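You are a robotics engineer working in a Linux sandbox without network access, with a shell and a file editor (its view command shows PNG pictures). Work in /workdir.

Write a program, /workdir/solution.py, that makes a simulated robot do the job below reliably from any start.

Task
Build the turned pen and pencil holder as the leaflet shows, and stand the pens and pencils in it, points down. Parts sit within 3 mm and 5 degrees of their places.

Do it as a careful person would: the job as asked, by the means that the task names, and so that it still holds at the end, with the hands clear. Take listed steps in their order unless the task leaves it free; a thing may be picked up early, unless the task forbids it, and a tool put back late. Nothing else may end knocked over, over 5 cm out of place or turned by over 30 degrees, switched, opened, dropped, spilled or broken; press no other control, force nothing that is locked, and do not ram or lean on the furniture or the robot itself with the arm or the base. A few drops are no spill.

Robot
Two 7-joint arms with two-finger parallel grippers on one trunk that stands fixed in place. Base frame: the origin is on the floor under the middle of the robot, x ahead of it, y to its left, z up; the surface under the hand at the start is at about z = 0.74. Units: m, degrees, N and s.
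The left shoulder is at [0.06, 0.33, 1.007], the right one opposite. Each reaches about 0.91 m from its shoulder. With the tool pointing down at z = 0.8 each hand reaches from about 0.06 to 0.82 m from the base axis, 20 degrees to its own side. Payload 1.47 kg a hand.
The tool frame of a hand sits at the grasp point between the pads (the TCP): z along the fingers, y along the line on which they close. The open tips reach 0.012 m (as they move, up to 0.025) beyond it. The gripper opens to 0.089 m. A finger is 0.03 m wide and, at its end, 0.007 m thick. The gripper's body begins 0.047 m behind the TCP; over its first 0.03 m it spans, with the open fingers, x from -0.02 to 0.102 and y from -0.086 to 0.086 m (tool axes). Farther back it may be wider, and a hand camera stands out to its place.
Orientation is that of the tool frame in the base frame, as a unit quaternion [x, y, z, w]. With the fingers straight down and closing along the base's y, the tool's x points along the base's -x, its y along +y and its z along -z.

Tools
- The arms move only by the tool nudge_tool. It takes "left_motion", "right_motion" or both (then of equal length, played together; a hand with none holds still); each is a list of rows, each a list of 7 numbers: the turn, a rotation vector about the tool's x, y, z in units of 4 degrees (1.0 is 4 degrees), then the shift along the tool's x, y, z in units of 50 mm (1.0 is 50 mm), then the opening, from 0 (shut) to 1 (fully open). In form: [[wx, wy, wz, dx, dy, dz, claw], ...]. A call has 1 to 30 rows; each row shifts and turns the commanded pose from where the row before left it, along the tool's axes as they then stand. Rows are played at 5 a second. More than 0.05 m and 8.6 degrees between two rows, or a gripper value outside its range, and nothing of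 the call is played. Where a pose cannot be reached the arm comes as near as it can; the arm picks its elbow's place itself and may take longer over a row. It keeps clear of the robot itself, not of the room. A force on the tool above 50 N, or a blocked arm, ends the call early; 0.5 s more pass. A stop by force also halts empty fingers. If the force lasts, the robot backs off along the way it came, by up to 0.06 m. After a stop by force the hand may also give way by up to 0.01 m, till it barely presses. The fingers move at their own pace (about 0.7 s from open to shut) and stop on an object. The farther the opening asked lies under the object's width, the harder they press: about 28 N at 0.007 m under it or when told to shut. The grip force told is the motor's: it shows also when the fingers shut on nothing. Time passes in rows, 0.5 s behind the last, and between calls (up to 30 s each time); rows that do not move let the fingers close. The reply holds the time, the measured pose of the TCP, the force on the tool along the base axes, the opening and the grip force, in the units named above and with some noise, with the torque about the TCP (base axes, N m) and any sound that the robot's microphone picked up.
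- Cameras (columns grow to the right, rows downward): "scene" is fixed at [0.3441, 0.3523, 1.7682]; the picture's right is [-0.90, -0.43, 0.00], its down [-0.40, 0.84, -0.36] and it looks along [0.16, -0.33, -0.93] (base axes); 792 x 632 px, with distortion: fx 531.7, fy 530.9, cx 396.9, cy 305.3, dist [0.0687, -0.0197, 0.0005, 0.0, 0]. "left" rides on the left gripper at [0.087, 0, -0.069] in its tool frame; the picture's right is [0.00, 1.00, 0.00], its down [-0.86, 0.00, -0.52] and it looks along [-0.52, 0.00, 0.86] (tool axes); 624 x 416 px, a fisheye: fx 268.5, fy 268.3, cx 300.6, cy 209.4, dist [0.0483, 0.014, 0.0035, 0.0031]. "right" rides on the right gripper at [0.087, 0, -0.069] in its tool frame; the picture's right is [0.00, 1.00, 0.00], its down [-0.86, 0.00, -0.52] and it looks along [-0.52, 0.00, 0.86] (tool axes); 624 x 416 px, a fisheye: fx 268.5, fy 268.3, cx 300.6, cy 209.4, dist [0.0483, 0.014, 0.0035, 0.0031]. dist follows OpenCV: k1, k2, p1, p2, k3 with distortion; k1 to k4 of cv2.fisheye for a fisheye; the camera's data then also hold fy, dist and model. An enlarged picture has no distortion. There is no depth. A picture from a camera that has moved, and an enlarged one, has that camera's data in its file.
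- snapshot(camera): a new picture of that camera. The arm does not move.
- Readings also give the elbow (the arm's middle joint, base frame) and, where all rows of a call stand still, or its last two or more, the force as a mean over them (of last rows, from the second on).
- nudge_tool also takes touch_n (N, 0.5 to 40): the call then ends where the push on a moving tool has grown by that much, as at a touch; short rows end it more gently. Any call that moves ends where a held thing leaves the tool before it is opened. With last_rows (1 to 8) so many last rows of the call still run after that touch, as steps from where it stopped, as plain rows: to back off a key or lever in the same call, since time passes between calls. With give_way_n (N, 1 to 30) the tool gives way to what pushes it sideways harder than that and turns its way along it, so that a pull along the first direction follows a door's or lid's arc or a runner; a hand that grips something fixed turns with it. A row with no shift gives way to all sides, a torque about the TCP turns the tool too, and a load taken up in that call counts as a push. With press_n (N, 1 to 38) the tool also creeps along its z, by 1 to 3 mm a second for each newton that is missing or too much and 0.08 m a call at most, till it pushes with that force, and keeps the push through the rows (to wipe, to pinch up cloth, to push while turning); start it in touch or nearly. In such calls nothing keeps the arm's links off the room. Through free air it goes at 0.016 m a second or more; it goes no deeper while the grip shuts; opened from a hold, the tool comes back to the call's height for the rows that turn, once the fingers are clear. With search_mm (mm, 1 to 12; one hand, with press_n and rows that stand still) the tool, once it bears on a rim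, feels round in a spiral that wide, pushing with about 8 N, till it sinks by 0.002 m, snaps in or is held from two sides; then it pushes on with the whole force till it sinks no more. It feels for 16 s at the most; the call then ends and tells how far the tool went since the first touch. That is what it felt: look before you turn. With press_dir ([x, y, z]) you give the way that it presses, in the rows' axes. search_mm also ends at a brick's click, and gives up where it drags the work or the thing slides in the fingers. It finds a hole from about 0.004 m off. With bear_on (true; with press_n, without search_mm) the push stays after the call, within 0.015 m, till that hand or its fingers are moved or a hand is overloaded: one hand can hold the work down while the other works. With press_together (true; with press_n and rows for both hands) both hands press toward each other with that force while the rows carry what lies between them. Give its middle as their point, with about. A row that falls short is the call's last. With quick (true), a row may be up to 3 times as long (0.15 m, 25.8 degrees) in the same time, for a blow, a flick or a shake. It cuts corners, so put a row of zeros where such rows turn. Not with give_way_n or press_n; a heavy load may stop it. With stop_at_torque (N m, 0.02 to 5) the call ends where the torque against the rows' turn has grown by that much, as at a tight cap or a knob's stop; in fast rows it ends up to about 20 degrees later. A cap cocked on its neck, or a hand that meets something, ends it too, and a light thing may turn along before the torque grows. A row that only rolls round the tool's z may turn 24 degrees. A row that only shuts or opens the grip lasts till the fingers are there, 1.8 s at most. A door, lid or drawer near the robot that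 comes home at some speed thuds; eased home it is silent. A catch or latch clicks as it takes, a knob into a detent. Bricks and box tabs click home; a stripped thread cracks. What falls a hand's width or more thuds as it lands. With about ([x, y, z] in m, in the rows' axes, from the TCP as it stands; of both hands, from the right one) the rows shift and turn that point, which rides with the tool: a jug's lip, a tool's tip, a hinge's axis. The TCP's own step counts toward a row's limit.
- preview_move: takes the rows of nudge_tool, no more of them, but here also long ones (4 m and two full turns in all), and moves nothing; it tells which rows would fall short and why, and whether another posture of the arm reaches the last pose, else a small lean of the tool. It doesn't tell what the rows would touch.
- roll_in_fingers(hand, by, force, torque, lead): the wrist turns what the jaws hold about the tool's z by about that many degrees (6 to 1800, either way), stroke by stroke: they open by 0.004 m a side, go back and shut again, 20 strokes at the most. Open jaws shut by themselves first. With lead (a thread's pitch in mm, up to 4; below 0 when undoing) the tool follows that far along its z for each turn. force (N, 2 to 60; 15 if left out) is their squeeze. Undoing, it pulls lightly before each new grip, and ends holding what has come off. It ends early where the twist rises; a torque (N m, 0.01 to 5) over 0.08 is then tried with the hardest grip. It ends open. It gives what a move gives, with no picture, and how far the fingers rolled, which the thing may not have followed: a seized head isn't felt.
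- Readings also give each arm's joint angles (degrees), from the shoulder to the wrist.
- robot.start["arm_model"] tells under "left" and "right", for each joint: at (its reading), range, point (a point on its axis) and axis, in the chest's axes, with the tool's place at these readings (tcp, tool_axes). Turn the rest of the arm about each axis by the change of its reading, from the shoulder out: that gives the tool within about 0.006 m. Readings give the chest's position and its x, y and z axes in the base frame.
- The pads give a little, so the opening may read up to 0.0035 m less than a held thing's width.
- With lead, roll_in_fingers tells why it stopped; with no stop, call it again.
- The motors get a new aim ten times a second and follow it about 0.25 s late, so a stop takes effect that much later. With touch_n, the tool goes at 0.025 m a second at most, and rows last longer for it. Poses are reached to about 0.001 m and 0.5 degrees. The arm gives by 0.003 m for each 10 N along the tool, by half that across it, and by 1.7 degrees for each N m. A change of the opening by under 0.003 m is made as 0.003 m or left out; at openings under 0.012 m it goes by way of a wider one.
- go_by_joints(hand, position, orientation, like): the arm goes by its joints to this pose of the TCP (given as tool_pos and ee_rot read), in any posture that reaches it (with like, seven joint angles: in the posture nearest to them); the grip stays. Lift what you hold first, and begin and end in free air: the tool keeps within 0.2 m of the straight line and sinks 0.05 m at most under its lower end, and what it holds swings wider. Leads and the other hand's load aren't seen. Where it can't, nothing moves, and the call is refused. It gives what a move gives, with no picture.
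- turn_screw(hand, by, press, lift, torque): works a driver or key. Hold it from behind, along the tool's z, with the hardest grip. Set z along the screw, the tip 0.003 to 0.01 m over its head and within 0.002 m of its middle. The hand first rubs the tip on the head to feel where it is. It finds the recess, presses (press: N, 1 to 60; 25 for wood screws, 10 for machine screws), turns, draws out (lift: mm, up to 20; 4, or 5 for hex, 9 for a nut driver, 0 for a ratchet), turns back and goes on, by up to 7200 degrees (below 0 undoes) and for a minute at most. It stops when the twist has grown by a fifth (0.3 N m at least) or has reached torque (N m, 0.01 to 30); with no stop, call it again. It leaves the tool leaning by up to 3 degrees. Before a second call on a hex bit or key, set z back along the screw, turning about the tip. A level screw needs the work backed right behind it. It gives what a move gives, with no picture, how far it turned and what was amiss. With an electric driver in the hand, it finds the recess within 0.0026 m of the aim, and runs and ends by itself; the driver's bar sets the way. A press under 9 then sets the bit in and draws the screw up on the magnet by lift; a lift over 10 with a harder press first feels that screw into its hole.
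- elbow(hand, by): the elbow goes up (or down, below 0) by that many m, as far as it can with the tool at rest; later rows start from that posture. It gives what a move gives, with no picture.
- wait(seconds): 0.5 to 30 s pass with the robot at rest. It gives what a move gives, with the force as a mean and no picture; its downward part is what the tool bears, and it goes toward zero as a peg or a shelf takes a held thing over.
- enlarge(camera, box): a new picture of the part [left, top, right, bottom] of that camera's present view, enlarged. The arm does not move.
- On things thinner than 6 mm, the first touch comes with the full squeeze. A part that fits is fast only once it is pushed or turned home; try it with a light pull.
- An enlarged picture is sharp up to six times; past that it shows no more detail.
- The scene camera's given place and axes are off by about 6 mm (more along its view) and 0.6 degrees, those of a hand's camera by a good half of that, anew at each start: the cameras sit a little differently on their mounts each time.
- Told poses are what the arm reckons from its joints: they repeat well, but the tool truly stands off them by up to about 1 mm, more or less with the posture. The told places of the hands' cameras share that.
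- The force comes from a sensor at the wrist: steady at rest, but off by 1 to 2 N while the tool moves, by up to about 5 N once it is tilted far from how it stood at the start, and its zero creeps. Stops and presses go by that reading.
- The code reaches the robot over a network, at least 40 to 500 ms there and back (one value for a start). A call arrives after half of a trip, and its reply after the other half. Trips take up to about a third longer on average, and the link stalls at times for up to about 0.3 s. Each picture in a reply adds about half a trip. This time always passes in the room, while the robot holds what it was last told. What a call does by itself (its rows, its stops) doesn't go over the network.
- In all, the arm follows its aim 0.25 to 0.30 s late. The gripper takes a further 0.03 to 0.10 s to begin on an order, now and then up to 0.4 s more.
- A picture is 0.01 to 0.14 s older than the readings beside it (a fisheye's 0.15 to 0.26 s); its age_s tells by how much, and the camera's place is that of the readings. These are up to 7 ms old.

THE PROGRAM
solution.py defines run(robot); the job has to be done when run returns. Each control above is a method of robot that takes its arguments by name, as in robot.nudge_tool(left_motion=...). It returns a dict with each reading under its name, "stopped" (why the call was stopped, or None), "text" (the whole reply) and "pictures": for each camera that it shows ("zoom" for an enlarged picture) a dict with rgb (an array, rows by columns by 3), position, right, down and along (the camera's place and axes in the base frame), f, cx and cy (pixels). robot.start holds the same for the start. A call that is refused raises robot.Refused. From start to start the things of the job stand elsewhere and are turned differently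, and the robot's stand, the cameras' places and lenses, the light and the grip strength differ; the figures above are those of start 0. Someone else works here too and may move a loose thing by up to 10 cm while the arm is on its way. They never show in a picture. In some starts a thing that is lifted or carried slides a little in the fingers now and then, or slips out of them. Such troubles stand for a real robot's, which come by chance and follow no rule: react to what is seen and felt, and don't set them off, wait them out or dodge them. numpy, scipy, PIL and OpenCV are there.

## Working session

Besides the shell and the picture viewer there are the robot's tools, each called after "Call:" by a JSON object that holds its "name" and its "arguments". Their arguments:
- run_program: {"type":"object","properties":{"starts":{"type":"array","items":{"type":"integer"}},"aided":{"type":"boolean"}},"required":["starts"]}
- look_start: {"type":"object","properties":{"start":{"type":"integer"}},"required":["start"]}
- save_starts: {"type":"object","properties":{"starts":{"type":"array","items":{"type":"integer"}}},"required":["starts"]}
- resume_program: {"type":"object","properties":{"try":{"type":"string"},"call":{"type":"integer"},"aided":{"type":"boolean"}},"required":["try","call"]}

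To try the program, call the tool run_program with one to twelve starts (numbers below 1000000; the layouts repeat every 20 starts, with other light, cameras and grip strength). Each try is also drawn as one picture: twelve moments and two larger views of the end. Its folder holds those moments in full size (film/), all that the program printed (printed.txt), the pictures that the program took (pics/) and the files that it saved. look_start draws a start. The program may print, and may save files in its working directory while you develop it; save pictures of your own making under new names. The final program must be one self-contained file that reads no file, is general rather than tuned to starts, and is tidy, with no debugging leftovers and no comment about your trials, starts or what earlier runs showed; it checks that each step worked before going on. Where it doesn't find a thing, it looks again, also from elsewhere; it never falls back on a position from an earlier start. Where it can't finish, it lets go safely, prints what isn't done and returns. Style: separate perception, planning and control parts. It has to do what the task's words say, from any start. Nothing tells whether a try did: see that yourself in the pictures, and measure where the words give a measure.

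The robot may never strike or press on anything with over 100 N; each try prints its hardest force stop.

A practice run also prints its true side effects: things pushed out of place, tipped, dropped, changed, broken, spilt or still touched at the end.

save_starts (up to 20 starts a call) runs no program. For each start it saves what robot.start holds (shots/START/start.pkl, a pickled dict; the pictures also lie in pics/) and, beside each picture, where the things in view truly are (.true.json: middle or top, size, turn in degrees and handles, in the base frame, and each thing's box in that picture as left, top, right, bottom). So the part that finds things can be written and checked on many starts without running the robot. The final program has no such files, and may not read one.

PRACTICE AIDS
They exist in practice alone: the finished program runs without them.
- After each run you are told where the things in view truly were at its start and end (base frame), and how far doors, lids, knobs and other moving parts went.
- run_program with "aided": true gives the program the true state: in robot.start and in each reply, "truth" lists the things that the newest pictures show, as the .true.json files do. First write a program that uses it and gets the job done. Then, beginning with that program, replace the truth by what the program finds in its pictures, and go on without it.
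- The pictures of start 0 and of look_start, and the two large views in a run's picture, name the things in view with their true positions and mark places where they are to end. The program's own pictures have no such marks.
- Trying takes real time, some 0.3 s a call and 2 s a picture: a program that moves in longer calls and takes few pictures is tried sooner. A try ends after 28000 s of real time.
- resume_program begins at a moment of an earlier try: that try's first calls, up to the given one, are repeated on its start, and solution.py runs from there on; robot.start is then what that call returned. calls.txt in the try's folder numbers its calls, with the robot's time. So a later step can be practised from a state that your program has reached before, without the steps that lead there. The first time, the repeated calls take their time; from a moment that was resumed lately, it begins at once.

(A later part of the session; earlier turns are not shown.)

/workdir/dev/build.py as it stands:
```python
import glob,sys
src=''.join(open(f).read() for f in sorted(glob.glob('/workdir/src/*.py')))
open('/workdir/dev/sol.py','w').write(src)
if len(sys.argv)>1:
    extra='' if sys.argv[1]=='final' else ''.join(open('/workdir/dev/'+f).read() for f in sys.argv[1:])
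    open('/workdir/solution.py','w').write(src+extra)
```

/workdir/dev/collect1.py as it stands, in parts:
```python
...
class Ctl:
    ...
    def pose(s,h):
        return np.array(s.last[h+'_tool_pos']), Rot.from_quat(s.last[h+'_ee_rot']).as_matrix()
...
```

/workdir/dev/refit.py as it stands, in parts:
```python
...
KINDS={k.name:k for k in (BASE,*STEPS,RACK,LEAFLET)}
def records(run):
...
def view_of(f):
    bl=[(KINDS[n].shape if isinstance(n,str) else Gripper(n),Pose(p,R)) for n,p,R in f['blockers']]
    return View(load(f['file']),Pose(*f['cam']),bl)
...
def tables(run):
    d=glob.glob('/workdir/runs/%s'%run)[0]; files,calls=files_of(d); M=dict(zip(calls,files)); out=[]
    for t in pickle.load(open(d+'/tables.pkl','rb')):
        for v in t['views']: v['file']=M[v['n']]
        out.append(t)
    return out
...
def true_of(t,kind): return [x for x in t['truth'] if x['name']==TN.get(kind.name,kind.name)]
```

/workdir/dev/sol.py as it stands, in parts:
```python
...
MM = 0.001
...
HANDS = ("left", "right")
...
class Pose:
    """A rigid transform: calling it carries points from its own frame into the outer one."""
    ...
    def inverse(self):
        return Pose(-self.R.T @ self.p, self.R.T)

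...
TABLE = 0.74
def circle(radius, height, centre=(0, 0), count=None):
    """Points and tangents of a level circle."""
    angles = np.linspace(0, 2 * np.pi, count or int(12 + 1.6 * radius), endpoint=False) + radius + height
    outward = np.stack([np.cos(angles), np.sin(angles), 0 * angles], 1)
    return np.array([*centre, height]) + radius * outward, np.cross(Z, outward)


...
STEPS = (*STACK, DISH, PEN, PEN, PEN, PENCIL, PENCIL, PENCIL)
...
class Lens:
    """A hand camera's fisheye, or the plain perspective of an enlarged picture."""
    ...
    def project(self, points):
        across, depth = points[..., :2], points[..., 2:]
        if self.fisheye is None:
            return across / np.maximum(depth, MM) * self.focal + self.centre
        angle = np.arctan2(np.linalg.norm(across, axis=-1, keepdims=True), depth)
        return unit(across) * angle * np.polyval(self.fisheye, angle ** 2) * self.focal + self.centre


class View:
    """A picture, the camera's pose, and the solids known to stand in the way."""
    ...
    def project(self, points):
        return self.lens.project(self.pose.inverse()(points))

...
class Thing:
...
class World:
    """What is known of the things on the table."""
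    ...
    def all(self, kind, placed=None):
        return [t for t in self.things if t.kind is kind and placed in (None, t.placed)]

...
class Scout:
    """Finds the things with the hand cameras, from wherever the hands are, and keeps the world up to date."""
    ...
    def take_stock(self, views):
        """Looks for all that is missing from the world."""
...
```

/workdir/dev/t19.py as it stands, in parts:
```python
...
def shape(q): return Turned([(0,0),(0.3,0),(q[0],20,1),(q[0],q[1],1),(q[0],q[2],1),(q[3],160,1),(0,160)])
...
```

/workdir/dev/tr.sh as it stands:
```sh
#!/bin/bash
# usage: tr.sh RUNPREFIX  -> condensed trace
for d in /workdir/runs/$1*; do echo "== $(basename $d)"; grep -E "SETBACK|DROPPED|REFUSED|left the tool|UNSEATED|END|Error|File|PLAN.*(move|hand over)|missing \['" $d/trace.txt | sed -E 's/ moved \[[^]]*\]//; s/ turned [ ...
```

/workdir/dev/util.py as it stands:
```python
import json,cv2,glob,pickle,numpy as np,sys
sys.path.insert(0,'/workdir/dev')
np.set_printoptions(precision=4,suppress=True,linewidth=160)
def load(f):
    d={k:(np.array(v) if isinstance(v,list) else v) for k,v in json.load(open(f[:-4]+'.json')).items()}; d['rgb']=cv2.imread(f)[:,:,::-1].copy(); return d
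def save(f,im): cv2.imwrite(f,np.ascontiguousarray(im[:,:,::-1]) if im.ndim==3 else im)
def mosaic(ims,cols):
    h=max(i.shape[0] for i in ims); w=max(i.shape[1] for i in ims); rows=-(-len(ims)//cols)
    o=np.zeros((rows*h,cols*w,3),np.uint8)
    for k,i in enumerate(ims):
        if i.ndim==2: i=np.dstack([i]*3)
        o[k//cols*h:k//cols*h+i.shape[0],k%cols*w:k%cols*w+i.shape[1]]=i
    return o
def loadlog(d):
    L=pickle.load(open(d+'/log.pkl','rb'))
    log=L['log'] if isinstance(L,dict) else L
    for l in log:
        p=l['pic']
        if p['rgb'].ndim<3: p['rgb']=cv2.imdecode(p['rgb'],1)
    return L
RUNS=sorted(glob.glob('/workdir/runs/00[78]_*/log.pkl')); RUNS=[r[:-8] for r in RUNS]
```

```bash
cd /workdir; dev/tr.sh 024 120 | grep -v "has slipped"
```

```text
== 024_start62
#309 DROPPED pen [0.554, -0.084, 0.872]
#331 UNSEATED pen [-159.72, -311.35, -21.86] 91.26
#348 DROPPED pen [0.609, -0.129, 0.849]
#368 UNSEATED pen [-60.95, -183.66, -24.44] 89.56
#369 UNSEATED pen [-157.69, -311.46, -20.52] 91.64
#388 DROPPED pen [0.714, -0.197, 0.815]
#409 UNSEATED pen [-60.98, -183.39, -24.9] 89.63
#410 UNSEATED pen [-157.14, -302.57, -23.15] 88.41
#452 PLAN pen hand over [0.354, -0.232, 0.749] lean 88 cost 3.15 right tilt 22 az -41 t=629
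#524 PLAN pen hand over [0.489, -0.125, 0.745] lean 90 cost 0.16 left tilt 3 az -48 t=727
#621 DROPPED pencil [0.598, -0.113, 0.856]
#644 UNSEATED pencil [-8.15, -125.19, -28.22] 75.66
#661 DROPPED pencil [0.618, -0.077, 0.889]
#682 UNSEATED pencil [-11.12, -128.44, -23.1] 78.94
#692 STOCK 4 views, missing ['pencil'] 30s
#712 UNSEATED pencil [40.8, -86.23, -29.33] 71.34
#713 UNSEATED pencil [-4.84, -151.66, -21.09] 90.01
#730 DROPPED pencil [0.689, -0.106, 0.863]
#749 UNSEATED pencil [-9.26, -127.26, -30.42] 76.68
#751 UNSEATED pencil [94.2, -175.35, -27.54] 87.98
#759 STOCK 4 views, missing ['pencil'] 27s
#779 UNSEATED pencil [40.46, -86.85, -28.84] 71.29
#782 UNSEATED pencil [92.04, -169.81, -20.74] 91.63
#790 STOCK 8 views, missing ['pencil'] 32s
#790 PLAN pencil hand over [0.563, -0.03, 0.766] lean 71 cost 6.44 left tilt 15 az -49 t=1084
#865 PLAN pencil hand over [0.641, -0.092, 0.746] lean 92 cost 1.71 right tilt 3 az -42 t=1221
#932 SETBACK the pencil can't be found
#950 UNSEATED pencil [-51.1, -135.5, -29.28] 66.36
#950 PLAN pencil hand over [0.542, -0.04, 0.772] lean 66 cost 2.08 left tilt 6 az -80 t=1338
#963 SETBACK the pencil isn't where it was expected
#984 UNSEATED pencil [-45.95, -148.02, -27.83] 75.86
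#984 PLAN pencil hand over [0.545, -0.048, 0.761] lean 76 cost 4.21 right tilt 14 az -78 t=1385
END cup  0.3/23 waln 0.3/47 tall 1.1/67 red  0.3/88 groo 0.3/102 dril 0.7/119 y-1 pape 0.2/17 t92/0 g100/1 t92/1 g100/1 
== 024_start64
#303 DROPPED pen [0.624, -0.294, 0.817]
#341 DROPPED pen [0.602, -0.163, 0.894]
#359 UNSEATED pen [-1.22, -56.23, -24.14] 89.54
#380 DROPPED pen [0.637, -0.236, 0.905]
#397 UNSEATED pen [-0.19, -55.81, -24.11] 89.72
#404 STOCK 4 views, missing ['pen'] 22s
#426 UNSEATED pen [0.71, -59.08, -9.76] 96.04
#427 UNSEATED pen [47.77, -87.66, -25.12] 88.36
#471 PLAN pen hand over [0.527, -0.191, 0.752] lean 96 cost 5.08 right tilt 26 az -11 t=760
#542 SETBACK the pen can't be reached
#560 UNSEATED pen [76.46, -114.98, -22.32] 90.45
#560 SETBACK the pen can't be reached
#578 UNSEATED pen [76.91, -114.65, -21.79] 90.86
#578 SETBACK the pen can't be reached
#596 UNSEATED pen [76.83, -114.72, -21.98] 90.67
#596 SETBACK the pen can't be reached
#614 UNSEATED pen [77.03, -114.61, -21.95] 90.81
#614 SETBACK the pen can't be reached
#633 UNSEATED pen [76.97, -114.55, -22.23] 90.57
#633 SETBACK the pen can't be reached
#651 UNSEATED pen [76.69, -114.9, -21.5] 90.61
#651 SETBACK the pen can't be reached
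#669 UNSEATED pen [74.84, -114.31, -24.84] 86.82
#669 SETBACK the pen can't be reached
#687 UNSEATED pen [76.92, -114.77, -21.25] 90.72
#687 SETBACK the pen can't be reached
#706 UNSEATED pen [76.82, -114.75, -21.34] 90.83
#706 SETBACK the pen can't be reached
#725 UNSEATED pen [75.0, -114.16, -25.37] 86.64
#743 DROPPED pencil [0.612, -0.199, 0.904]
#764 UNSEATED pen [76.85, -114.68, -21.68] 90.7
#766 UNSEATED pencil [-124.9, -190.55, -26.79] 83.85
#783 DROPPED pencil [0.702, -0.278, 0.847]
#805 UNSEATED pen [77.03, -114.56, -22.03] 90.7
#807 UNSEATED pencil [-124.51, -190.34, -26.8] 84.8
#808 UNSEATED pencil [128.07, -102.18, -20.56] 91.6
#827 DROPPED pencil [0.724, -0.249, 0.868]
#845 UNSEATED pen [76.77, -114.74, -21.5] 90.84
#847 UNSEATED pencil [-124.81, -190.36, -26.82] 84.17
#848 UNSEATED pencil [-39.16, -99.45, 12.08] 103.51
#851 UNSEATED pencil [36.09, -17.62, 92.21] 132.06
#851 PLAN pencil hand over [0.448, -0.275, 0.75] lean 84 cost 1.69 right tilt 7 az -55 t=1454
#924 PLAN pencil move [0.657, -0.248, 0.762] lean 104 cost 15.21 right tilt 7 az 0 t=1589
#937 SETBACK the pencil isn't where it was expected
#956 UNSEATED pen [76.87, -114.73, -21.89] 90.78
#957 UNSEATED pencil [-40.82, -99.8, 6.85] 101.64
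#960 UNSEATED pencil [35.23, -21.27, 88.27] 131.95
#960 PLAN pencil move [0.656, -0.248, 0.76] lean 102 cost 19.97 right tilt 15 az -1 t=1638
#971 SETBACK the pencil isn't where it was expected
#991 UNSEATED pen [76.68, -114.87, -21.71] 90.76
#992 UNSEATED pencil [-40.59, -100.04, 6.3] 101.36
#999 STOCK 4 views, missing ['pencil'] 22s
#1019 UNSEATED pen [75.31, -112.27, -25.22] 88.52
#1021 UNSEATED pencil [97.54, -93.01, 13.53] 102.33
#1027 STOCK 8 views, missing ['pencil'] 26s
#1027 PLAN pencil hand over [0.637, -0.243, 0.766] lean 102 cost 1.94 right tilt 8 az 0 t=1740
#1042 SETBACK the fingers missed the pencil
#1060 UNSEATED pen [77.16, -114.54, -22.07] 90.8
#1061 UNSEATED pencil [-40.53, -99.6, 7.46] 101.96
#1065 UNSEATED pencil [42.79, -35.07, 80.89] 132.34
#1065 PLAN pencil hand over [0.68, -0.24, 0.796] lean 132 cost 4.52 right tilt 42 az 110 t=1818
#1077 SETBACK the pencil isn't where it was expected
#1095 UNSEATED pen [76.7, -114.88, -21.64] 90.85
#1096 UNSEATED pencil [-44.58, -101.66, -9.57] 95.57
#1102 STOCK 4 views, missing ['pencil'] 19s
#1122 UNSEATED pen [75.44, -112.13, -25.16] 88.25
#1123 UNSEATED pencil [127.46, -94.16, -26.06] 88.03
#1125 UNSEATED pencil [86.69, -156.52, -28.99] 58.93
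#1125 PLAN pencil hand over [0.676, -0.244, 0.782] lean 59 cost 5.24 right tilt 31 az -66 t=1924
#1134 SETBACK the pencil isn't where it was expected
#1152 UNSEATED pen [74.79, -114.44, -24.93] 86.92
#1153 UNSEATED pencil [-43.56, -100.81, -1.59] 98.41
#1158 STOCK 4 views, missing ['pencil'] 18s
#1178 UNSEATED pen [75.58, -112.04, -25.4] 88.38
#1180 UNSEATED pencil [129.74, -105.27, -27.11] 85.89
#1182 UNSEATED pencil [46.72, -7.16, 71.66] 127.04
#1182 PLAN pencil hand over [0.67, -0.22, 0.793] lean 127 cost 4.3 right tilt 17 az 94 t=2018
#1193 SETBACK the pencil isn't where it was expected
#1210 UNSEATED pen [76.58, -114.94, -21.89] 90.61
#1211 UNSEATED pencil [-46.58, -101.47, -11.61] 94.73
#1215 STOCK 4 views, missing ['pencil'] 17s
#1235 UNSEATED pen [75.48, -112.2, -25.73] 88.28
#1236 UNSEATED pencil [127.24, -94.58, -26.02] 89.81
#1238 UNSEATED pencil [29.86, -19.82, 60.04] 122.76
#1238 PLAN pencil hand over [0.673, -0.231, 0.787] lean 123 cost 5.59 right tilt 33 az -69 t=2115
#1247 SETBACK the pencil isn't where it was expected
#1265 UNSEATED pen [76.79, -114.77, -21.81] 90.71
#1266 UNSEATED pencil [-40.68, -99.84, 7.58] 101.83
#1271 UNSEATED pencil [39.36, -25.47, 85.37] 131.94
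#1271 PLAN pencil move [0.656, -0.248, 0.76] lean 102 cost 25.04 right tilt 8 az 1 t=2173
#1281 SETBACK the pencil isn't where it was expected
#1299 UNSEATED pen [76.92, -114.62, -22.1] 90.72
#1300 UNSEATED pencil [128.08, -95.03, -15.8] 93.37
#1306 STOCK 4 views, missing ['pencil'] 19s
#1326 UNSEATED pen [75.38, -111.94, -25.79] 88.07
#1327 UNSEATED pencil [127.28, -94.28, -26.47] 88.37
#1329 UNSEATED pencil [84.99, -153.22, -29.52] 58.94
#1329 PLAN pencil hand over [0.674, -0.24, 0.782] lean 59 cost 8.36 right tilt 31 az 112 t=2273
#1342 SETBACK the pencil isn't where it was expected
#1360 UNSEATED pen [76.71, -114.86, -21.95] 90.69
#1361 UNSEATED pencil [-39.9, -100.0, 6.6] 101.51
#1363 UNSEATED pencil [78.91, -138.21, -28.66] 21.42
#1377 SETBACK the fingers missed the pencil
END cup  0.8/23 waln 0.4/47 tall 0.4/67 red  0.7/88 groo 0.7/102 dril 1.7/119 y-2 pape 0.9/17 t92/0 g100/1 t-5/90 g-6/90
== 024_start68
#144 SETBACK the red band isn't where it was expected
  #187 SLIP
  #233 SLIP
#411 DROPPED pen [0.589, -0.144, 0.898]
#434 UNSEATED pen [-5.52, -43.4, 22.36] 109.34
#452 DROPPED pen [0.668, -0.272, 0.847]
#472 UNSEATED pen [-5.48, -43.32, 22.12] 109.23
#482 STOCK 4 views, missing ['pen'] 28s
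#502 UNSEATED pen [-2.88, -47.32, 21.94] 107.3
#504 UNSEATED pen [190.73, -161.56, -7.11] 97.14
#523 DROPPED pen [0.674, -0.199, 0.866]
#543 UNSEATED pen [188.59, -90.3, -24.49] 89.58
#545 UNSEATED pen [-5.5, -43.47, 22.31] 109.45
#553 STOCK 4 views, missing ['pen'] 27s
#574 UNSEATED pen [188.34, -88.06, -24.9] 88.98
#575 UNSEATED pen [-3.55, -42.52, 8.15] 103.06
#583 STOCK 8 views, missing ['pen'] 29s
#583 PLAN pen hand over [0.526, -0.143, 0.761] lean 103 cost 3.18 right tilt 33 az -20 t=773
#658 SETBACK the pen can't be reached
#676 UNSEATED pen [167.99, -124.45, -5.56] 98.06
#680 STOCK 4 views, missing ['pen'] 17s
#701 UNSEATED pen [174.22, -121.1, -26.17] 88.38
#707 STOCK 8 views, missing ['pen'] 27s
#707 PLAN pen move [0.775, -0.14, 0.746] lean 88 cost 7.91 right tilt 10 az -83 t=970
#764 UNSEATED pen [-40.57, 203.9, -12.87] 95.09
#770 STOCK 4 views, missing ['pen'] 19s
#791 UNSEATED pen [-36.31, 208.29, -10.93] 94.34
#796 UNSEATED pen [183.34, -172.18, -18.42] 20.84
#805 SETBACK the pen isn't where it was expected
#823 UNSEATED pen [-40.22, 198.9, -26.67] 86.52
#827 STOCK 4 views, missing ['pen'] 14s
#848 UNSEATED pen [-42.3, 203.03, -26.48] 86.75
#853 STOCK 8 views, missing ['pen'] 20s
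#853 PLAN pen hand over [0.471, 0.069, 0.747] lean 87 cost 0.06 right tilt 3 az 33 t=1177
#929 SETBACK the pen can't be found
#952 STOCK 4 views, missing ['pen'] 15s
#979 STOCK 8 views, missing ['pen'] 20s
#979 SETBACK the pen can't be found
#1003 STOCK 4 views, missing ['pen'] 14s
#1029 STOCK 8 views, missing ['pen'] 19s
#1029 SETBACK the pen can't be found
#1049 STOCK 4 views, missing ['pen'] 8s
#1076 STOCK 8 views, missing ['pen'] 22s
#1076 SETBACK the pen can't be found
#1098 STOCK 4 views, missing ['pen'] 11s
#1123 STOCK 8 views, missing ['pen'] 21s
#1123 SETBACK the pen can't be found
#1143 STOCK 4 views, missing ['pen'] 9s
#1169 STOCK 8 views, missing ['pen'] 20s
#1169 SETBACK the pen can't be found
#1193 STOCK 4 views, missing ['pen'] 15s
#1219 STOCK 8 views, missing ['pen'] 19s
#1219 SETBACK the pen can't be found
#1240 STOCK 4 views, missing ['pen'] 7s
#1266 STOCK 8 views, missing ['pen'] 22s
#1266 SETBACK the pen can't be found
#1288 STOCK 4 views, missing ['pen'] 11s
#1313 STOCK 8 views, missing ['pen'] 20s
#1313 SETBACK the pen can't be found
#1341 STOCK 4 views, missing ['pen'] 19s
#1362 UNSEATED pen [182.64, -169.59, -29.49] 19.66
#1373 SETBACK the pen isn't where it was expected
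#1393 STOCK 4 views, missing ['pen'] 12s
#1419 STOCK 8 views, missing ['pen'] 21s
#1475 DROPPED pencil [0.662, -0.23, 0.886]
#1510 STOCK 4 views, missing ['pen', 'pencil'] 32s
#1539 UNSEATED pencil [95.94, -182.73, -27.63] 80.9
#1539 STOCK 8 views, missing ['pen'] 27s
#1561 DROPPED pencil [0.609, -0.148, 0.929]
#1580 UNSEATED pencil [9.42, -23.1, 1.32] 94.66
#1581 UNSEATED pencil [93.92, -157.21, -5.83] 90.84
#1581 STOCK 4 views, missing ['pen'] 12s
#1607 UNSEATED pencil [9.67, -24.47, 6.19] 96.64
#1615 STOCK 8 views, missing ['pen', 'pencil'] 40s
#1615 PLAN pencil move [0.555, -0.179, 0.766] lean 97 cost 5.71 right tilt 27 az 31 t=2229
#1680 UNSEATED pencil [-49.58, 195.64, -26.69] 86.51
#1689 STOCK 4 views, missing ['pen', 'pencil'] 30s
#1717 UNSEATED pencil [-47.36, 189.37, -17.91] 92.29
#1724 STOCK 8 views, missing ['pen', 'pencil'] 37s
#1724 PLAN pencil hand over [0.45, 0.062, 0.748] lean 92 cost 0.69 left tilt 2 az 8 t=2389
#1797 SETBACK the pencil can't be found
#1824 STOCK 4 views, missing ['pen', 'pencil'] 23s
#1854 STOCK 8 views, missing ['pencil'] 30s
#1854 SETBACK the pencil can't be found
#1873 UNSEATED pencil [130.45, -153.41, -6.28] 88.35
#1873 PLAN pencil move [0.657, -0.207, 0.765] lean 88 cost 2.75 right tilt 3 az -52 t=2621
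#1931 UNSEATED pencil [-59.86, 221.97, -26.6] 87.17
#1931 PLAN pencil hand over [0.447, 0.067, 0.747] lean 87 cost 1.54 left tilt 3 az 30 t=2720
#1943 SETBACK the fingers met something beside the pencil
#1962 UNSEATED pencil [-60.27, 222.24, -26.43] 87.1
#1962 PLAN pencil hand over [0.446, 0.067, 0.747] lean 87 cost 4.46 left tilt 23 az 30 t=2770
END cup  0.3/23 waln 1.3/47 tall 1.3/67 red  0.7/88 groo 0.7/102 dril 0.7/119 y1 pape 0.6/17 t92/2 g100/1 t-5/90 g100/0 
== 024_start74
#245 PLAN pen move [0.638, -0.143, 0.818] lean 0 cost 7.19 right tilt 55 az -60 t=319
#281 DROPPED pen [0.576, -0.031, 0.812]
#306 UNSEATED pen [-24.05, -211.19, -23.99] 89.26
#306 PLAN pencil move [0.675, -0.128, 0.826] lean 0 cost 8.28 right tilt 55 az -70 t=397
#326 SETBACK the right hand was held up on its way
#329 DROPPED pencil [0.642, -0.154, 0.81]
#354 UNSEATED pen [-25.26, -211.31, -24.16] 89.51
#364 STOCK 4 views, missing ['pencil'] 30s
#388 UNSEATED pen [-23.41, -218.73, -23.46] 89.85
#390 UNSEATED pencil [38.31, -308.78, 6.25] 22.78
#449 DROPPED pen [0.572, -0.163, 0.831]
#469 UNSEATED pen [-34.13, -290.7, -24.03] 89.53
#471 UNSEATED pen [-14.82, -113.03, -24.41] 89.04
#475 UNSEATED pencil [55.09, -295.85, -28.85] 20.27
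#493 DROPPED pen [0.704, -0.084, 0.826]
#515 UNSEATED pen [77.62, -247.77, -22.71] 90.59
#517 UNSEATED pen [-34.07, -289.76, -24.41] 89.46
#519 UNSEATED pen [-12.6, -118.62, -24.03] 89.95
#523 UNSEATED pencil [55.35, -298.74, -29.19] 19.55
#523 PLAN pen hand over [0.526, -0.087, 0.746] lean 89 cost 2.04 left tilt 19 az -32 t=684
#596 PLAN pen hand over [0.54, 0.068, 0.745] lean 90 cost 1.21 left tilt 3 az -17 t=806
  #625 SLIP
#646 UNSEATED pen [-158.79, -209.65, -24.72] 88.97
#648 UNSEATED pen [59.12, -278.89, -23.29] 90.29
#652 UNSEATED pencil [55.14, -298.95, -29.11] 19.24
#652 PLAN pen hand over [0.397, -0.066, 0.746] lean 89 cost 0.07 right tilt 2 az 49 t=864
  #677 SLIP
#699 UNSEATED pen [-139.93, -260.13, -11.07] 94.96
#701 UNSEATED pen [59.72, -279.23, -22.7] 90.37
#703 UNSEATED pencil [39.09, -309.54, 5.83] 23.41
#703 PLAN pen hand over [0.395, -0.039, 0.751] lean 95 cost 0.55 left tilt 6 az -18 t=933
#778 PLAN pen hand over [0.657, -0.023, 0.746] lean 90 cost 3.85 right tilt 21 az -54 t=1048
#867 DROPPED pencil [0.611, -0.128, 0.899]
#890 UNSEATED pencil [-10.19, -288.42, -26.78] 89.2
#892 UNSEATED pencil [42.79, -312.21, 3.61] 23.84
#952 DROPPED pencil [0.711, 0.028, 0.868]
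#971 UNSEATED pencil [-11.23, -288.03, -26.35] 88.96
#973 UNSEATED pencil [187.48, -152.15, -9.17] 96.11
#973 PLAN pencil hand over [0.54, -0.05, 0.745] lean 89 cost 0.05 left tilt 1 az -49 t=1315
#1045 PLAN pencil hand over [0.821, 0.104, 0.752] lean 96 cost 10.09 left tilt 30 az -83 t=1420
#1061 SETBACK the fingers met something beside the pencil
#1082 UNSEATED pencil [195.37, -148.01, -26.66] 89.26
#1082 PLAN pencil move [0.821, 0.107, 0.745] lean 89 cost 11.27 left tilt 40 az -80 t=1469
#1165 UNSEATED pencil [-140.42, -160.78, -27.23] 88.48
#1165 PLAN pencil hand over [0.424, -0.01, 0.745] lean 88 cost 0.22 right tilt 2 az 19 t=1583
END cup  0.0/23 waln 1.4/47 tall 0.0/67 red  1.0/88 groo 1.0/102 dril 1.0/119 y2 pape 1.0/17 t92/1 g100/1 t92/0 g100/1 t
```

```bash
cd /workdir; grep -nE "^#[0-9]+ SEATED pen " runs/024_start68/trace.txt; cat dev/f.sh; . dev/f.sh; f runs/024_start68 1842 1856 | cut -c1-190; f runs/024_start68 945 953 | cut -c1-190; cat dev/mos.py
```

```text
443:#658 SEATED pen [1.47, 0.32, 0.53] 1.1
622:#929 SEATED pen [0.35, -0.29, 0.49] 0.51
1272:#1849 SEATED pen [10.42, 2.02, -7.24] 5.72
f () 
{ 
    awk -v a=$2 -v b=$3 '{match($0,/#[0-9]+/); n=substr($0,RSTART+1,RLENGTH-1)+0; if(n>=a&&n<=b)print}' runs/$1/trace.txt | sed -E 's/\{.in_touch.: True\}/T/; s/ n [0-9]+//; s/move //; s/err //; s/ turned [0-9.]+//' | cut -c1-170
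}
import sys,glob; sys.path.insert(0,'/workdir/dev')
from util import *
d=glob.glob('/workdir/runs/%s*'%sys.argv[1])[0]; S=int(sys.argv[2]); cols=int(sys.argv[3]); ims=[]
for n in sys.argv[4:]:
    for f in sorted(glob.glob(d+'/fit_%03d_*.jpg'%int(n)))[:2]:
        im=cv2.imread(f); k=S/max(im.shape[:2]); ims.append(cv2.resize(im,None,fx=k,fy=k,interpolation=cv2.INTER_AREA))
cv2.imwrite('/workdir/dev/a.png',mosaic(ims,cols))awk: fatal: cannot open file `runs/runs/024_start68/trace.txt' for reading: No such file or directory
awk: fatal: cannot open file `runs/runs/024_start68/trace.txt' for reading: No such file or directory
```

```bash
cd /workdir; . dev/f.sh; f 024_start68 1842 1850; f 024_start68 945 953; f 024_start68 676 707; python3 dev/mos.py 024_start68 400 4 1849 1848 947 948 676 701 796 1362
```

```text
  #1843 locate desk base q 0.55 moved [-0.23, -1.53, 0.83] lean 0.0 TRUTH d=[-0.7, 0.5, 0.8] tilt 0 dyaw 0.0 
  #1843 locate rack q 0.57 moved [4.6, -0.38, 0.0] lean 0.0 TRUTH d=[0.1, 0.6, 0.0] tilt 0 
  #1843 fallen pen 1 0.35 [0.774, -0.196, 0.785] lean 52.03 TRUTH d=[-15.7, 16.3, 40.0] tilt 90
  #1844 recognise_fallen pen q 0.43 moved [-24.98, 96.12, 85.88] lean 127.47 TRUTH d=[-11.9, 1.5, 37.2] tilt 90 
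  #1845 recognise_fallen pen q 0.31 moved [-29.65, 121.61, 104.34] lean 134.45 TRUTH d=[-13.7, 33.9, 49.0] tilt 90 
  #1845 fallen pen 1 0.25 [0.747, -0.043, 0.866] lean 48.56 TRUTH d=[150.2, 82.5, 23.9] tilt 2
  #1846 recognise_fallen pen q 0.25 moved [-22.59, 97.25, 105.2] lean 134.55 TRUTH d=[159.8, 78.8, 30.3] tilt 2 
  #1847 recognise_fallen pen q 0.34 moved [4.93, 11.33, -8.63] lean 46.6 TRUTH d=[154.8, 92.0, 17.1] tilt 2 
  #1847 fallen pen 2 0.04 [0.733, -0.236, 0.746] lean 89.04 TRUTH d=[-56.8, -24.5, 0.8] tilt 90
  #1848 recognise_fallen pen q 0.51 moved [10.42, 2.02, -7.24] lean 5.72 TRUTH d=[18.1, 32.6, -6.7] tilt 2 
  #1849 recognise_fallen pen q 0.34 moved [-3.64, -3.6, 135.44] lean 173.57 TRUTH d=[15.8, 36.2, -8.2] tilt 2 
#1849 SEATED pen [10.42, 2.02, -7.24] 5.72
  #1849 fallen pencil 2 0.51 [0.662, -0.209, 0.763] lean 87.18 TRUTH d=[4.0, -2.0, -0.9] tilt 90
  #1850 recognise_fallen pencil q 0.69 moved [-3.03, 3.41, 5.09] lean 98.45 TRUTH d=[2.2, 1.3, -11.5] tilt 90 
  #1850 fallen pencil 1 0.35 [0.791, 0.52, 0.744] lean 89.77 TRUTH d=[199.5, 603.7, -105.9] tilt 1
  #946 locate desk base q 0.56 moved [-3.06, 0.48, -0.37] lean 0.0 TRUTH d=[-1.1, -0.0, -0.4] tilt 0 dyaw 0.1 
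  #946 locate rack q 0.54 moved [4.29, -0.29, 0.0] lean 0.0 TRUTH d=[-0.2, 0.7, 0.0] tilt 0 
  #946 fallen pen 1 0.38 [0.753, -0.254, 0.806] lean 29.2 TRUTH d=[-36.6, -41.6, 61.0] tilt 90
  #947 recognise_fallen pen q 0.39 moved [11.75, -1.83, -10.48] lean 30.08 TRUTH d=[-26.0, -43.9, 50.0] tilt 90 
  #948 recognise_fallen pen q 0.2 moved [-57.65, 47.73, 101.69] lean 143.89 TRUTH d=[-24.2, -26.9, 40.9] tilt 90 
  #948 fallen pen 1 0.24 [0.751, -0.238, 0.806] lean 151.66 TRUTH d=[-38.8, -25.7, 61.3] tilt 90
  #949 recognise_fallen pen q 0.35 moved [69.18, 1.83, -120.88] lean 27.53 TRUTH d=[-36.7, -20.1, 68.5] tilt 90 
  #950 recognise_fallen pen q 0.21 moved [13.09, 3.71, -3.53] lean 150.82 TRUTH d=[-24.1, -13.3, 58.3] tilt 90 
  #950 fallen pen 2 0.0 [0.671, -0.199, 0.75] lean 94.05 TRUTH d=[-118.8, 12.5, 4.6] tilt 90
  #951 recognise_fallen pen q 0.48 moved [-4.33, -4.46, 139.61] lean 175.24 TRUTH d=[34.4, 3.9, -5.8] tilt 0 
  #952 recognise_fallen pen q 0.34 moved [-3.78, 8.31, -21.46] lean 4.19 TRUTH d=[34.1, 6.4, -22.3] tilt 0 
#952 STOCK 4 views, missing ['pen'] 15s
  #676 recognise_fallen pen q 0.33 moved [-6.8, -9.72, 23.56] lean 97.1 TRUTH d=[-2.6, 0.4, 9.0] tilt 90 
#676 UNSEATED pen [167.99, -124.45, -5.56] 98.06
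  #676 fallen pen 2 0.12 [0.755, -0.255, 0.804] lean 29.08 TRUTH d=[-35.3, -42.7, 58.6] tilt 90
  #677 recognise_fallen pen q 0.49 moved [-2.56, -2.1, 137.22] lean 179.14 TRUTH d=[11.0, 30.0, -7.3] tilt 1 
  #678 recognise_fallen pen q 0.34 moved [-3.62, 8.86, -21.39] lean 4.54 TRUTH d=[12.3, 36.3, -21.2] tilt 1 
  #679 recognise_fallen pen q 0.42 moved [-15.38, 6.38, 4.11] lean 7.0 TRUTH d=[-37.1, 26.8, 4.0] tilt 1 
  #680 recognise_fallen pen q 0.32 moved [-7.48, 7.18, -19.61] lean 4.73 TRUTH d=[-25.3, 32.1, -19.4] tilt 1 
#680 STOCK 4 views, missing ['pen'] 17s
  #683 swing l 2 legs 15.6s top 1.100 to [0.361, 0.249, 1.099] [0.6, -1.1, -0.8] 0.27  [12, -58, 1, 150, 5, 59, -9] off 0.3
  #686 swing r 2 legs 4.5s top 1.100 to [0.36, -0.25, 1.1] [-0.3, 0.2, 0.1] 0.1  [15, -58, -1, 150, 2, 59, -7] off 0.09
  #692 swing l 3 legs 6.5s top 1.100 to [0.6, 0.32, 1.1] [-0.2, 0.3, 0.2] 0.19  [-1, -10, 4, 117, -8, 44, 17] off 2.98
  #696 swing r 3 legs 5.2s top 1.100 to [0.6, -0.32, 1.1] [-0.1, 0.1, 0.2] 0.2  [1, -10, 2, 117, -9, 44, 18] off 1.17
  #699 locate desk base q 0.54 moved [-0.63, -3.93, 0.44] lean 0.0 TRUTH d=[-1.1, 0.6, 0.4] tilt 0 dyaw 0.2 
  #699 locate rack q 0.54 moved [4.93, -2.42, 0.0] lean 0.0 TRUTH d=[0.4, 1.1, 0.0] tilt 0 
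  #699 fallen pen 2 0.8 [0.772, -0.138, 0.749] lean 86.47 TRUTH d=[-0.6, 5.8, 3.3] tilt 90
  #700 recognise_fallen pen q 0.52 moved [-0.16, -2.38, -9.03] lean 88.38 TRUTH d=[1.7, 3.9, -8.2] tilt 90 
  #701 recognise_fallen pen q 0.44 moved [-1.93, -0.64, 3.78] lean 89.15 TRUTH d=[0.5, 5.8, 3.7] tilt 90 
#701 UNSEATED pen [174.22, -121.1, -26.17] 88.38
  #701 fallen pen 2 0.3 [0.764, -0.238, 0.815] lean 158.88 TRUTH d=[-26.3, -26.4, 69.9] tilt 90
  #702 recognise_fallen pen q 0.43 moved [6.86, 60.69, -16.87] lean 143.68 TRUTH d=[-20.3, -19.4, 62.3] tilt 90 
  #703 recognise_fallen pen q 0.24 moved [10.98, 49.69, -34.9] lean 149.25 TRUTH d=[-11.8, -20.3, 40.4] tilt 90 
  #703 fallen pen 1 0.63 [0.765, -0.262, 0.815] lean 160.51 TRUTH d=[-24.5, -49.8, 69.6] tilt 90
  #704 recognise_fallen pen q 0.42 moved [-1.59, 0.67, 14.03] lean 161.84 TRUTH d=[-25.3, -56.5, 83.1] tilt 90 
  #704 fallen pen 2 0.0 [0.672, -0.2, 0.758] lean 100.89 TRUTH d=[-101.2, -55.8, 11.6] tilt 90
  #705 recognise_fallen pen q 0.36 moved [0.63, -1.72, 134.22] lean 176.27 TRUTH d=[11.6, 28.0, -9.8] tilt 1 
  #706 recognise_fallen pen q 0.34 moved [-2.04, 2.94, 135.46] lean 174.49 TRUTH d=[17.6, 32.0, -8.4] tilt 1 
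  #707 recognise_fallen pen q 0.31 moved [3.08, -3.67, 135.91] lean 173.63 TRUTH d=[-26.1, 21.9, -7.8] tilt 1 
#707 STOCK 8 views, missing ['pen'] 27s
#707 PLAN pen [0.775, -0.14, 0.746] lean 88 cost 7.91 right tilt 10 az -83 t=970
```

View /workdir/dev/a.png

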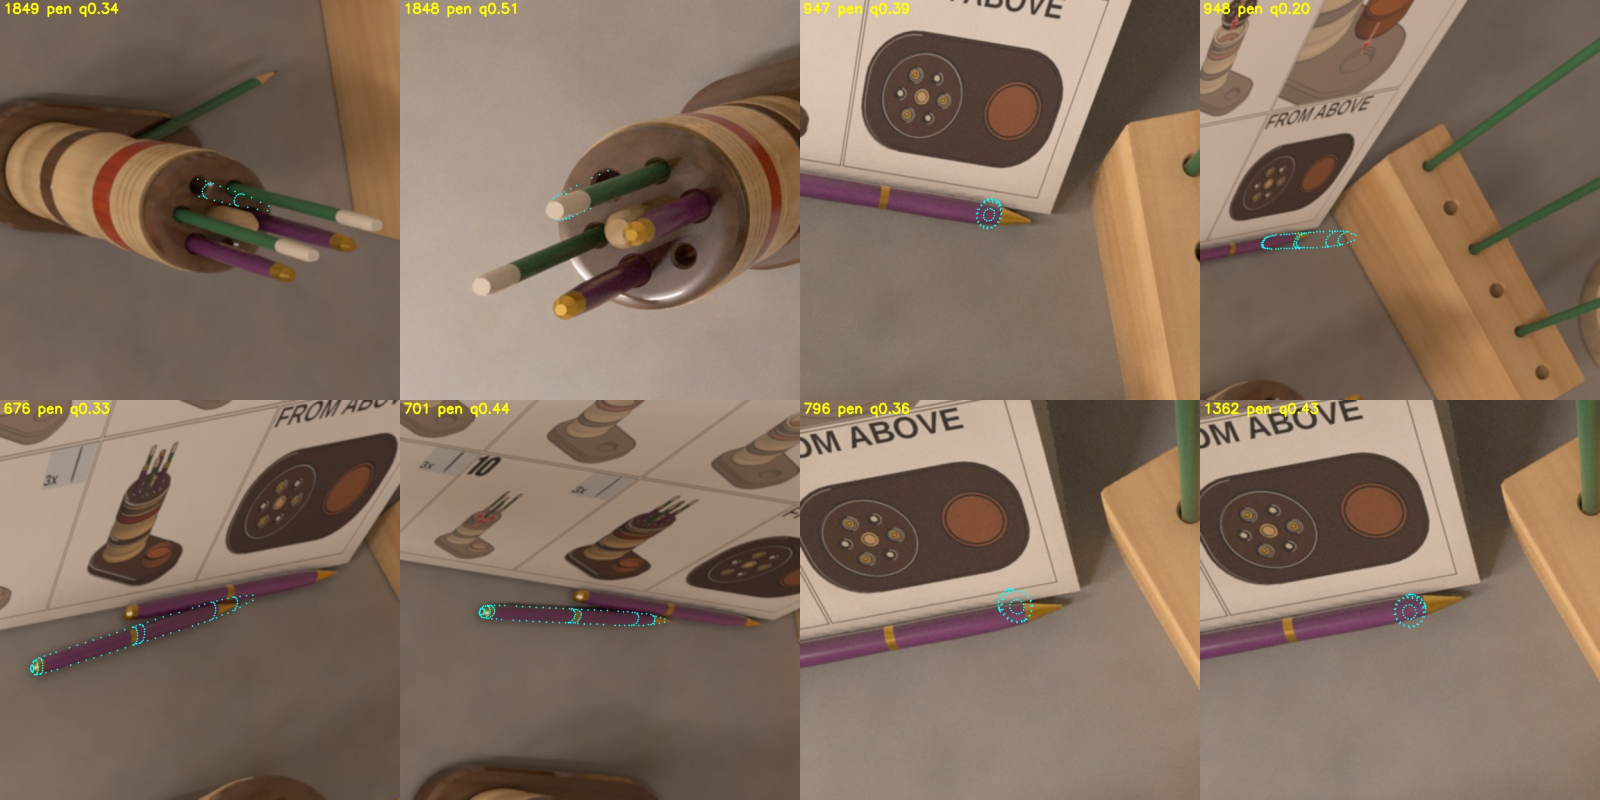

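```bash
cd /workdir; . dev/f.sh; f 024_start74 306 329; echo; f 024_start74 1045 1061;  echo; f 024_start68 1931 1943; echo; f 024_start62 950 963; sed -n 320,327p runs/024_start74/calls.txt
```

```text
  #306 recognise_fallen pen q 0.49 moved [149.01, -13.71, -6.3] lean 89.4 TRUTH d=[0.8, -2.6, -3.6] tilt 90 
#306 UNSEATED pen [-24.05, -211.19, -23.99] 89.26
#306 STOCK 4 views, missing [] 11s
#306 PLAN pencil [0.675, -0.128, 0.826] lean 0 cost 8.28 right tilt 55 az -70 t=397
  #309 swing l 2 legs 15.7s top 1.100 to [0.42, 0.469, 1.1] [0.5, -0.9, 0.0] 0.23  [-18, -39, -7, 140, 10, 53, -29] off 1.01
  #316 swing r 5 legs 7.5s top 1.056 to [0.682, -0.148, 0.938] [-0.21, 0.28, 0.25] 0.21  [-6, 56, 9, 52, 43, 94, 66] off 1.06
  #317 refine pencil q 0.7 moved [1.16, 1.61, -0.02] lean 0.8 TRUTH d=[-0.8, 2.5, -0.0] tilt 1 
  #318 r 10.4mm [0.22, 0.12, -0.04] 0.25 F [-0.8, 0.9, 0.4]  
  #319 r 40.0mm [-0.8, 0.43, -0.05] 0.3 F [-0.7, 0.9, 0.4]  {'touch_n': 6}
  #320 refine pencil q 0.64 moved [-0.16, 0.98, 0.34] lean 0.98 TRUTH d=[-0.9, 3.0, 0.3] tilt 1 
  #322 r 58.5mm [-0.2, -0.17, -0.13] 0.3 F [-0.5, 0.9, 0.3]  
  #326 swing r 14 legs 4.8s top 0.952 to [0.617, -0.098, 0.938] [274.77, -193.54, 118.58] 94.04 NOT OK [16, 36, 5, 70, 6, 83, 81] off 84.15
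#326 SETBACK the right hand was held up on its way
  #326 l 1.1mm [0.4, -1.0, 0.2] 0.23 F [0.0, 0.3, 0.1]  
  #328 swing r 1 legs 2.4s top 0.941 to [0.632, -0.106, 0.942] [0.26, 0.4, 0.53] 0.18  [8, 42, 8, 63, 18, 88, 77] off 1.26
#329 DROPPED pencil [0.642, -0.154, 0.81]

  #1045 refine pencil q 0.67 moved [0.22, 0.23, 0.29] lean 0.18 TRUTH d=[0.1, 0.6, 0.1] tilt 0 
#1045 SEATED pencil [0.22, 0.23, 0.29] 0.18
#1045 PLAN pencil hand over [0.821, 0.104, 0.752] lean 96 cost 10.09 left tilt 30 az -83 t=1420
  #1050 swing r 4 legs 9.6s top 1.100 to [0.42, -0.469, 1.1] [0.3, 1.1, 0.1] 0.26  [-22, -39, -4, 140, 13, 53, -31] off 0.17
  #1058 swing l 6 legs 10.3s top 1.047 to [0.814, 0.103, 0.828] [-0.21, 0.52, 0.22] 0.24  [8, 62, 10, 54, 18, 44, -87] off 2.2
  #1059 refine pencil q 0.6 moved [4.13, 1.04, -16.45] lean 91.83 TRUTH d=[-0.3, -0.2, -2.3] tilt 90 
  #1060 l 24.8mm [-0.21, -0.14, -0.09] 0.2 F [1.2, -0.1, 0.2]  
  #1061 STOPPED stopped in row 9 (left hand): the force on the tool changed by as much as was asked; the commanded pose now li
  #1061 l 40.0mm [-1.96, 0.11, 3.99] 0.15 F [1.2, 0.0, 1.8] NOT OK {'touch_n': 6}
#1061 SETBACK the fingers met something beside the pencil

  #1931 recognise_fallen pencil q 0.58 moved [5.29, 5.25, -1.84] lean 88.99 TRUTH d=[-1.1, 0.1, 0.7] tilt 90 
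#1931 UNSEATED pencil [-59.86, 221.97, -26.6] 87.17
#1931 STOCK 4 views, missing [] 7s
#1931 PLAN pencil hand over [0.447, 0.067, 0.747] lean 87 cost 1.54 left tilt 3 az 30 t=2720
  #1934 swing r 2 legs 16.5s top 1.100 to [0.421, -0.469, 1.1] [0.8, 0.8, -0.1] 0.23  [-22, -39, -4, 140, 12, 53, -31] off 0.41
  #1940 swing l 4 legs 6.0s top 1.088 to [0.474, 0.082, 0.818] [-0.06, -0.0, 0.04] 0.19  [29, 16, 1, 124, 3, 42, 57] off 0.2
  #1941 refine pencil q 0.57 moved [-2.59, 1.14, -9.3] lean 87.51 TRUTH d=[-2.6, -1.7, -6.9] tilt 90 
  #1942 l 19.8mm [-0.14, 0.51, 0.13] 0.34 F [0.4, 0.2, 1.6]  
  #1943 STOPPED stopped in row 9 (left hand): the force on the tool changed by as much as was asked; the commanded pose now li
  #1943 l 40.1mm [-0.34, -0.11, 6.73] 0.44 F [0.5, 0.4, 2.3] NOT OK {'touch_n': 6}
#1943 SETBACK the fingers met something beside the pencil

  #950 recognise_fallen pencil q 0.62 moved [37.64, -154.38, -63.59] lean 72.78 TRUTH d=[0.9, -0.1, -2.3] tilt 76 
#950 UNSEATED pencil [-51.1, -135.5, -29.28] 66.36
#950 STOCK 4 views, missing [] 7s
#950 PLAN pencil hand over [0.542, -0.04, 0.772] lean 66 cost 2.08 left tilt 6 az -80 t=1338
  #953 swing r 2 legs 13.0s top 1.100 to [0.42, -0.47, 1.1] [0.4, -0.1, 0.2] 0.21  [-22, -39, -4, 140, 13, 53, -32] off 0.22
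  #962 swing l 7 legs 10.1s top 1.012 to [0.547, -0.077, 0.836] [-0.39, 0.24, 0.25] 0.24  [40, 40, 2, 83, -9, 58, -34] off 2.55
  #963 refine pencil q 0.21 moved [-1.43, 7.28, 0.28] lean 66.39 TRUTH d=[-11.8, 13.8, 12.6] tilt 76 
#963 SETBACK the pencil isn't where it was expected
320 427.7 s enlarge
321 429.4 s nudge_tool
322 431.7 s nudge_tool
323 433.1 s go_by_joints
324 434.3 s go_by_joints
325 435.4 s go_by_joints
326 436.5 s go_by_joints
327 437.8 s go_by_joints
```

```bash
cd /workdir; cat dev/util.py; cat > dev/stock.py <<'E'
# offline replay of take_stock on recorded pictures
from refit import *
import time, sol
class FakeRig:
    def __init__(s,wides,zooms):
        s.w=dict(zip(HANDS,wides[-2:])); s.z=zooms; s.lenses={h:v.lens for h,v in s.w.items()}; s.miss=0
    def eye(s,h): return s.w[h].pose
    def tool(s,h): return s.w[h].blockers[0][1]
    def opening(s,h): return s.w[h].blockers[0][0].half*2
    def close_view(s,h,shape,pose,margin,blockers=()):
        pts=pose(np.concatenate([circle(shape.radius+3,z,count=12)[0] for z in (0,shape.height)])*MM); best=None
        for f in s.z:
            if np.linalg.norm(f['cam'][0]-s.eye(h).p)<.01:
                pic=f.setdefault('pic',None) or load(f['file']); f['pic']=pic; L=Lens(pic); u=L.project(Pose(*f['cam']).inverse()(pts))
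                sc=((u>0)&(u<L.size)).all(1).mean()+L.focal[0]*1e-5
                if best is None or sc>best[0]: best=(sc,f)
        if best is None or best[0]<.8:
            s.miss+=1; return View(s.w[h].pic,s.eye(h),[s.w[h].blockers[0],*blockers])
        return View(best[1]['pic'],Pose(*best[1]['cam']),[s.w[h].blockers[0],*blockers])
def cases(pattern):
    for d in sorted(glob.glob('/workdir/runs/'+pattern)):
        run=d.split('/')[-1]
        try: Ts=tables(run); F=records(run)
        except Exception as e: continue
        seen=set()
        for t in Ts[1:]:
            fallen=[x for k in dict.fromkeys(STEPS) for x in true_of(t,k) if x['tilt']>8 or (not k.slender and x['foot_top_z'][0]>TABLE+.003 and not any(n==k.name and pl for n,_,_,pl in t['things']))]
            key=(tuple(sorted(tuple(np.round(x['centre'],2)) for x in fallen)),len(t['views']))
            if not fallen or key in seen: continue
            seen.add(key); yield run,t,[f for f in {f['n']:f for f in F}.values() if t['n']<f['n']<t['n']+22]
def setup(t,zooms):
    wides=[view_of(v) for v in t['views']]
    for v,r in zip(wides,t['views']): v.pic=load(r['file'])
    w=World(); w.things=[Thing(KINDS[n],Pose(p,R),pl) for n,p,R,pl in t['things']]
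    for k in dict.fromkeys(STEPS):
        for x in true_of(t,k):
            if x['tilt']>8: w.last_seen[k]=np.array(x['centre'])+[.04,.04,0]
    return w,Scout(FakeRig(wides,zooms),w),wides
def judge(t,w):
    out=[]
    for k in dict.fromkeys(STEPS):
        T=list(true_of(t,k)); mine=w.all(k)
        for th in sorted(mine,key=lambda th:min([np.linalg.norm(th.middle-x['centre']) for x in T],default=9)):
            x=min(T,key=lambda x:np.linalg.norm(th.middle-x['centre']),default=None); e=np.linalg.norm(th.middle-x['centre'])/MM if x else 999
            if e>25:
                if len(true_of(t,k))==STEPS.count(k) or not th.placed and not th.stands: out.append(('PHANTOM',k.name,'%.2f,%.2f,%.2f lean%.0f'%(*th.middle,th.pose.lean)))
                continue
            T.remove(x)
            if x['tilt']>8 or e>8: out.append(('ok' if e<5 and abs(th.pose.lean-x['tilt'])<4 else 'fair' if e<9 and abs(th.pose.lean-x['tilt'])<8 else 'BAD',k.name,'%.0fmm %.0f/%d'%(e,th.pose.lean,x['tilt'])))
        out+=[('MISSED',k.name,'%.2f,%.2f,%.2f t%d'%(*x['centre'],x['tilt'])) for x in T]
    return out
if __name__=='__main__':
    from collections import Counter
    C=Counter(); part,parts=map(int,sys.argv[1].split('/')); only=[int(a) for a in sys.argv[3:]]
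    for i,(run,t,zooms) in enumerate(cases(sys.argv[2])):
        if i%parts!=part or (only and t['n'] not in only): continue
        w,S,wides=setup(t,zooms); t0=time.time(); S.take_stock(wides); J=judge(t,w); C.update((j[0],j[1].startswith('pen')) for j in J)
        print(run,t['n'],len(wides),'; '.join(' '.join(j) for j in J),'%.0fs'%(time.time()-t0),'nozoom' if S.rig.miss else '',flush=True)
    print(sorted(C.items()))
E
cat > dev/both.sh <<'E'
#!/bin/bash
# usage: both.sh TAG script args...   (runs the two halves in parallel)
tag=$1; s=$2; shift 2; cd /workdir
OMP_NUM_THREADS=1 OPENBLAS_NUM_THREADS=1 python3 dev/$s 0/2 "$@" > /tmp/$tag.0 2>&1 &
OMP_NUM_THREADS=1 OPENBLAS_NUM_THREADS=1 python3 dev/$s 1/2 "$@" > /tmp/$tag.1 2>&1; wait; sort /tmp/$tag.0 /tmp/$tag.1 > /tmp/$tag.txt
E
chmod +x dev/both.sh; python3 dev/build.py; cp dev/sol.py /tmp/sol_base.py; python3 - <<'E'
import sys; sys.path.insert(0,'dev')
from stock import *
from collections import Counter
print(Counter(r for r,t,z in cases('0[12]*')))
E
```

```text
import json,cv2,glob,pickle,numpy as np,sys
sys.path.insert(0,'/workdir/dev')
np.set_printoptions(precision=4,suppress=True,linewidth=160)
def load(f):
    d={k:(np.array(v) if isinstance(v,list) else v) for k,v in json.load(open(f[:-4]+'.json')).items()}; d['rgb']=cv2.imread(f)[:,:,::-1].copy(); return d
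def save(f,im): cv2.imwrite(f,np.ascontiguousarray(im[:,:,::-1]) if im.ndim==3 else im)
def mosaic(ims,cols):
    h=max(i.shape[0] for i in ims); w=max(i.shape[1] for i in ims); rows=-(-len(ims)//cols)
    o=np.zeros((rows*h,cols*w,3),np.uint8)
    for k,i in enumerate(ims):
        if i.ndim==2: i=np.dstack([i]*3)
        o[k//cols*h:k//cols*h+i.shape[0],k%cols*w:k%cols*w+i.shape[1]]=i
    return o
def loadlog(d):
    L=pickle.load(open(d+'/log.pkl','rb'))
    log=L['log'] if isinstance(L,dict) else L
    for l in log:
        p=l['pic']
        if p['rgb'].ndim<3: p['rgb']=cv2.imdecode(p['rgb'],1)
    return L
RUNS=sorted(glob.glob('/workdir/runs/00[78]_*/log.pkl')); RUNS=[r[:-8] for r in RUNS]
Counter({'024_start68': 18, '024_start74': 11, '017_start43': 10, '024_start64': 9, '016_start42': 8, '024_start62': 7, '016_start40': 5, '017_start45': 5, '017_start49': 4, '018_start46': 4, '021_start54': 4, '023_start67': 4, '015_start0': 3, '016_start43': 3, '023_start63': 3, '023_start65': 3, '017_start47': 2, '022_start61': 1})
```

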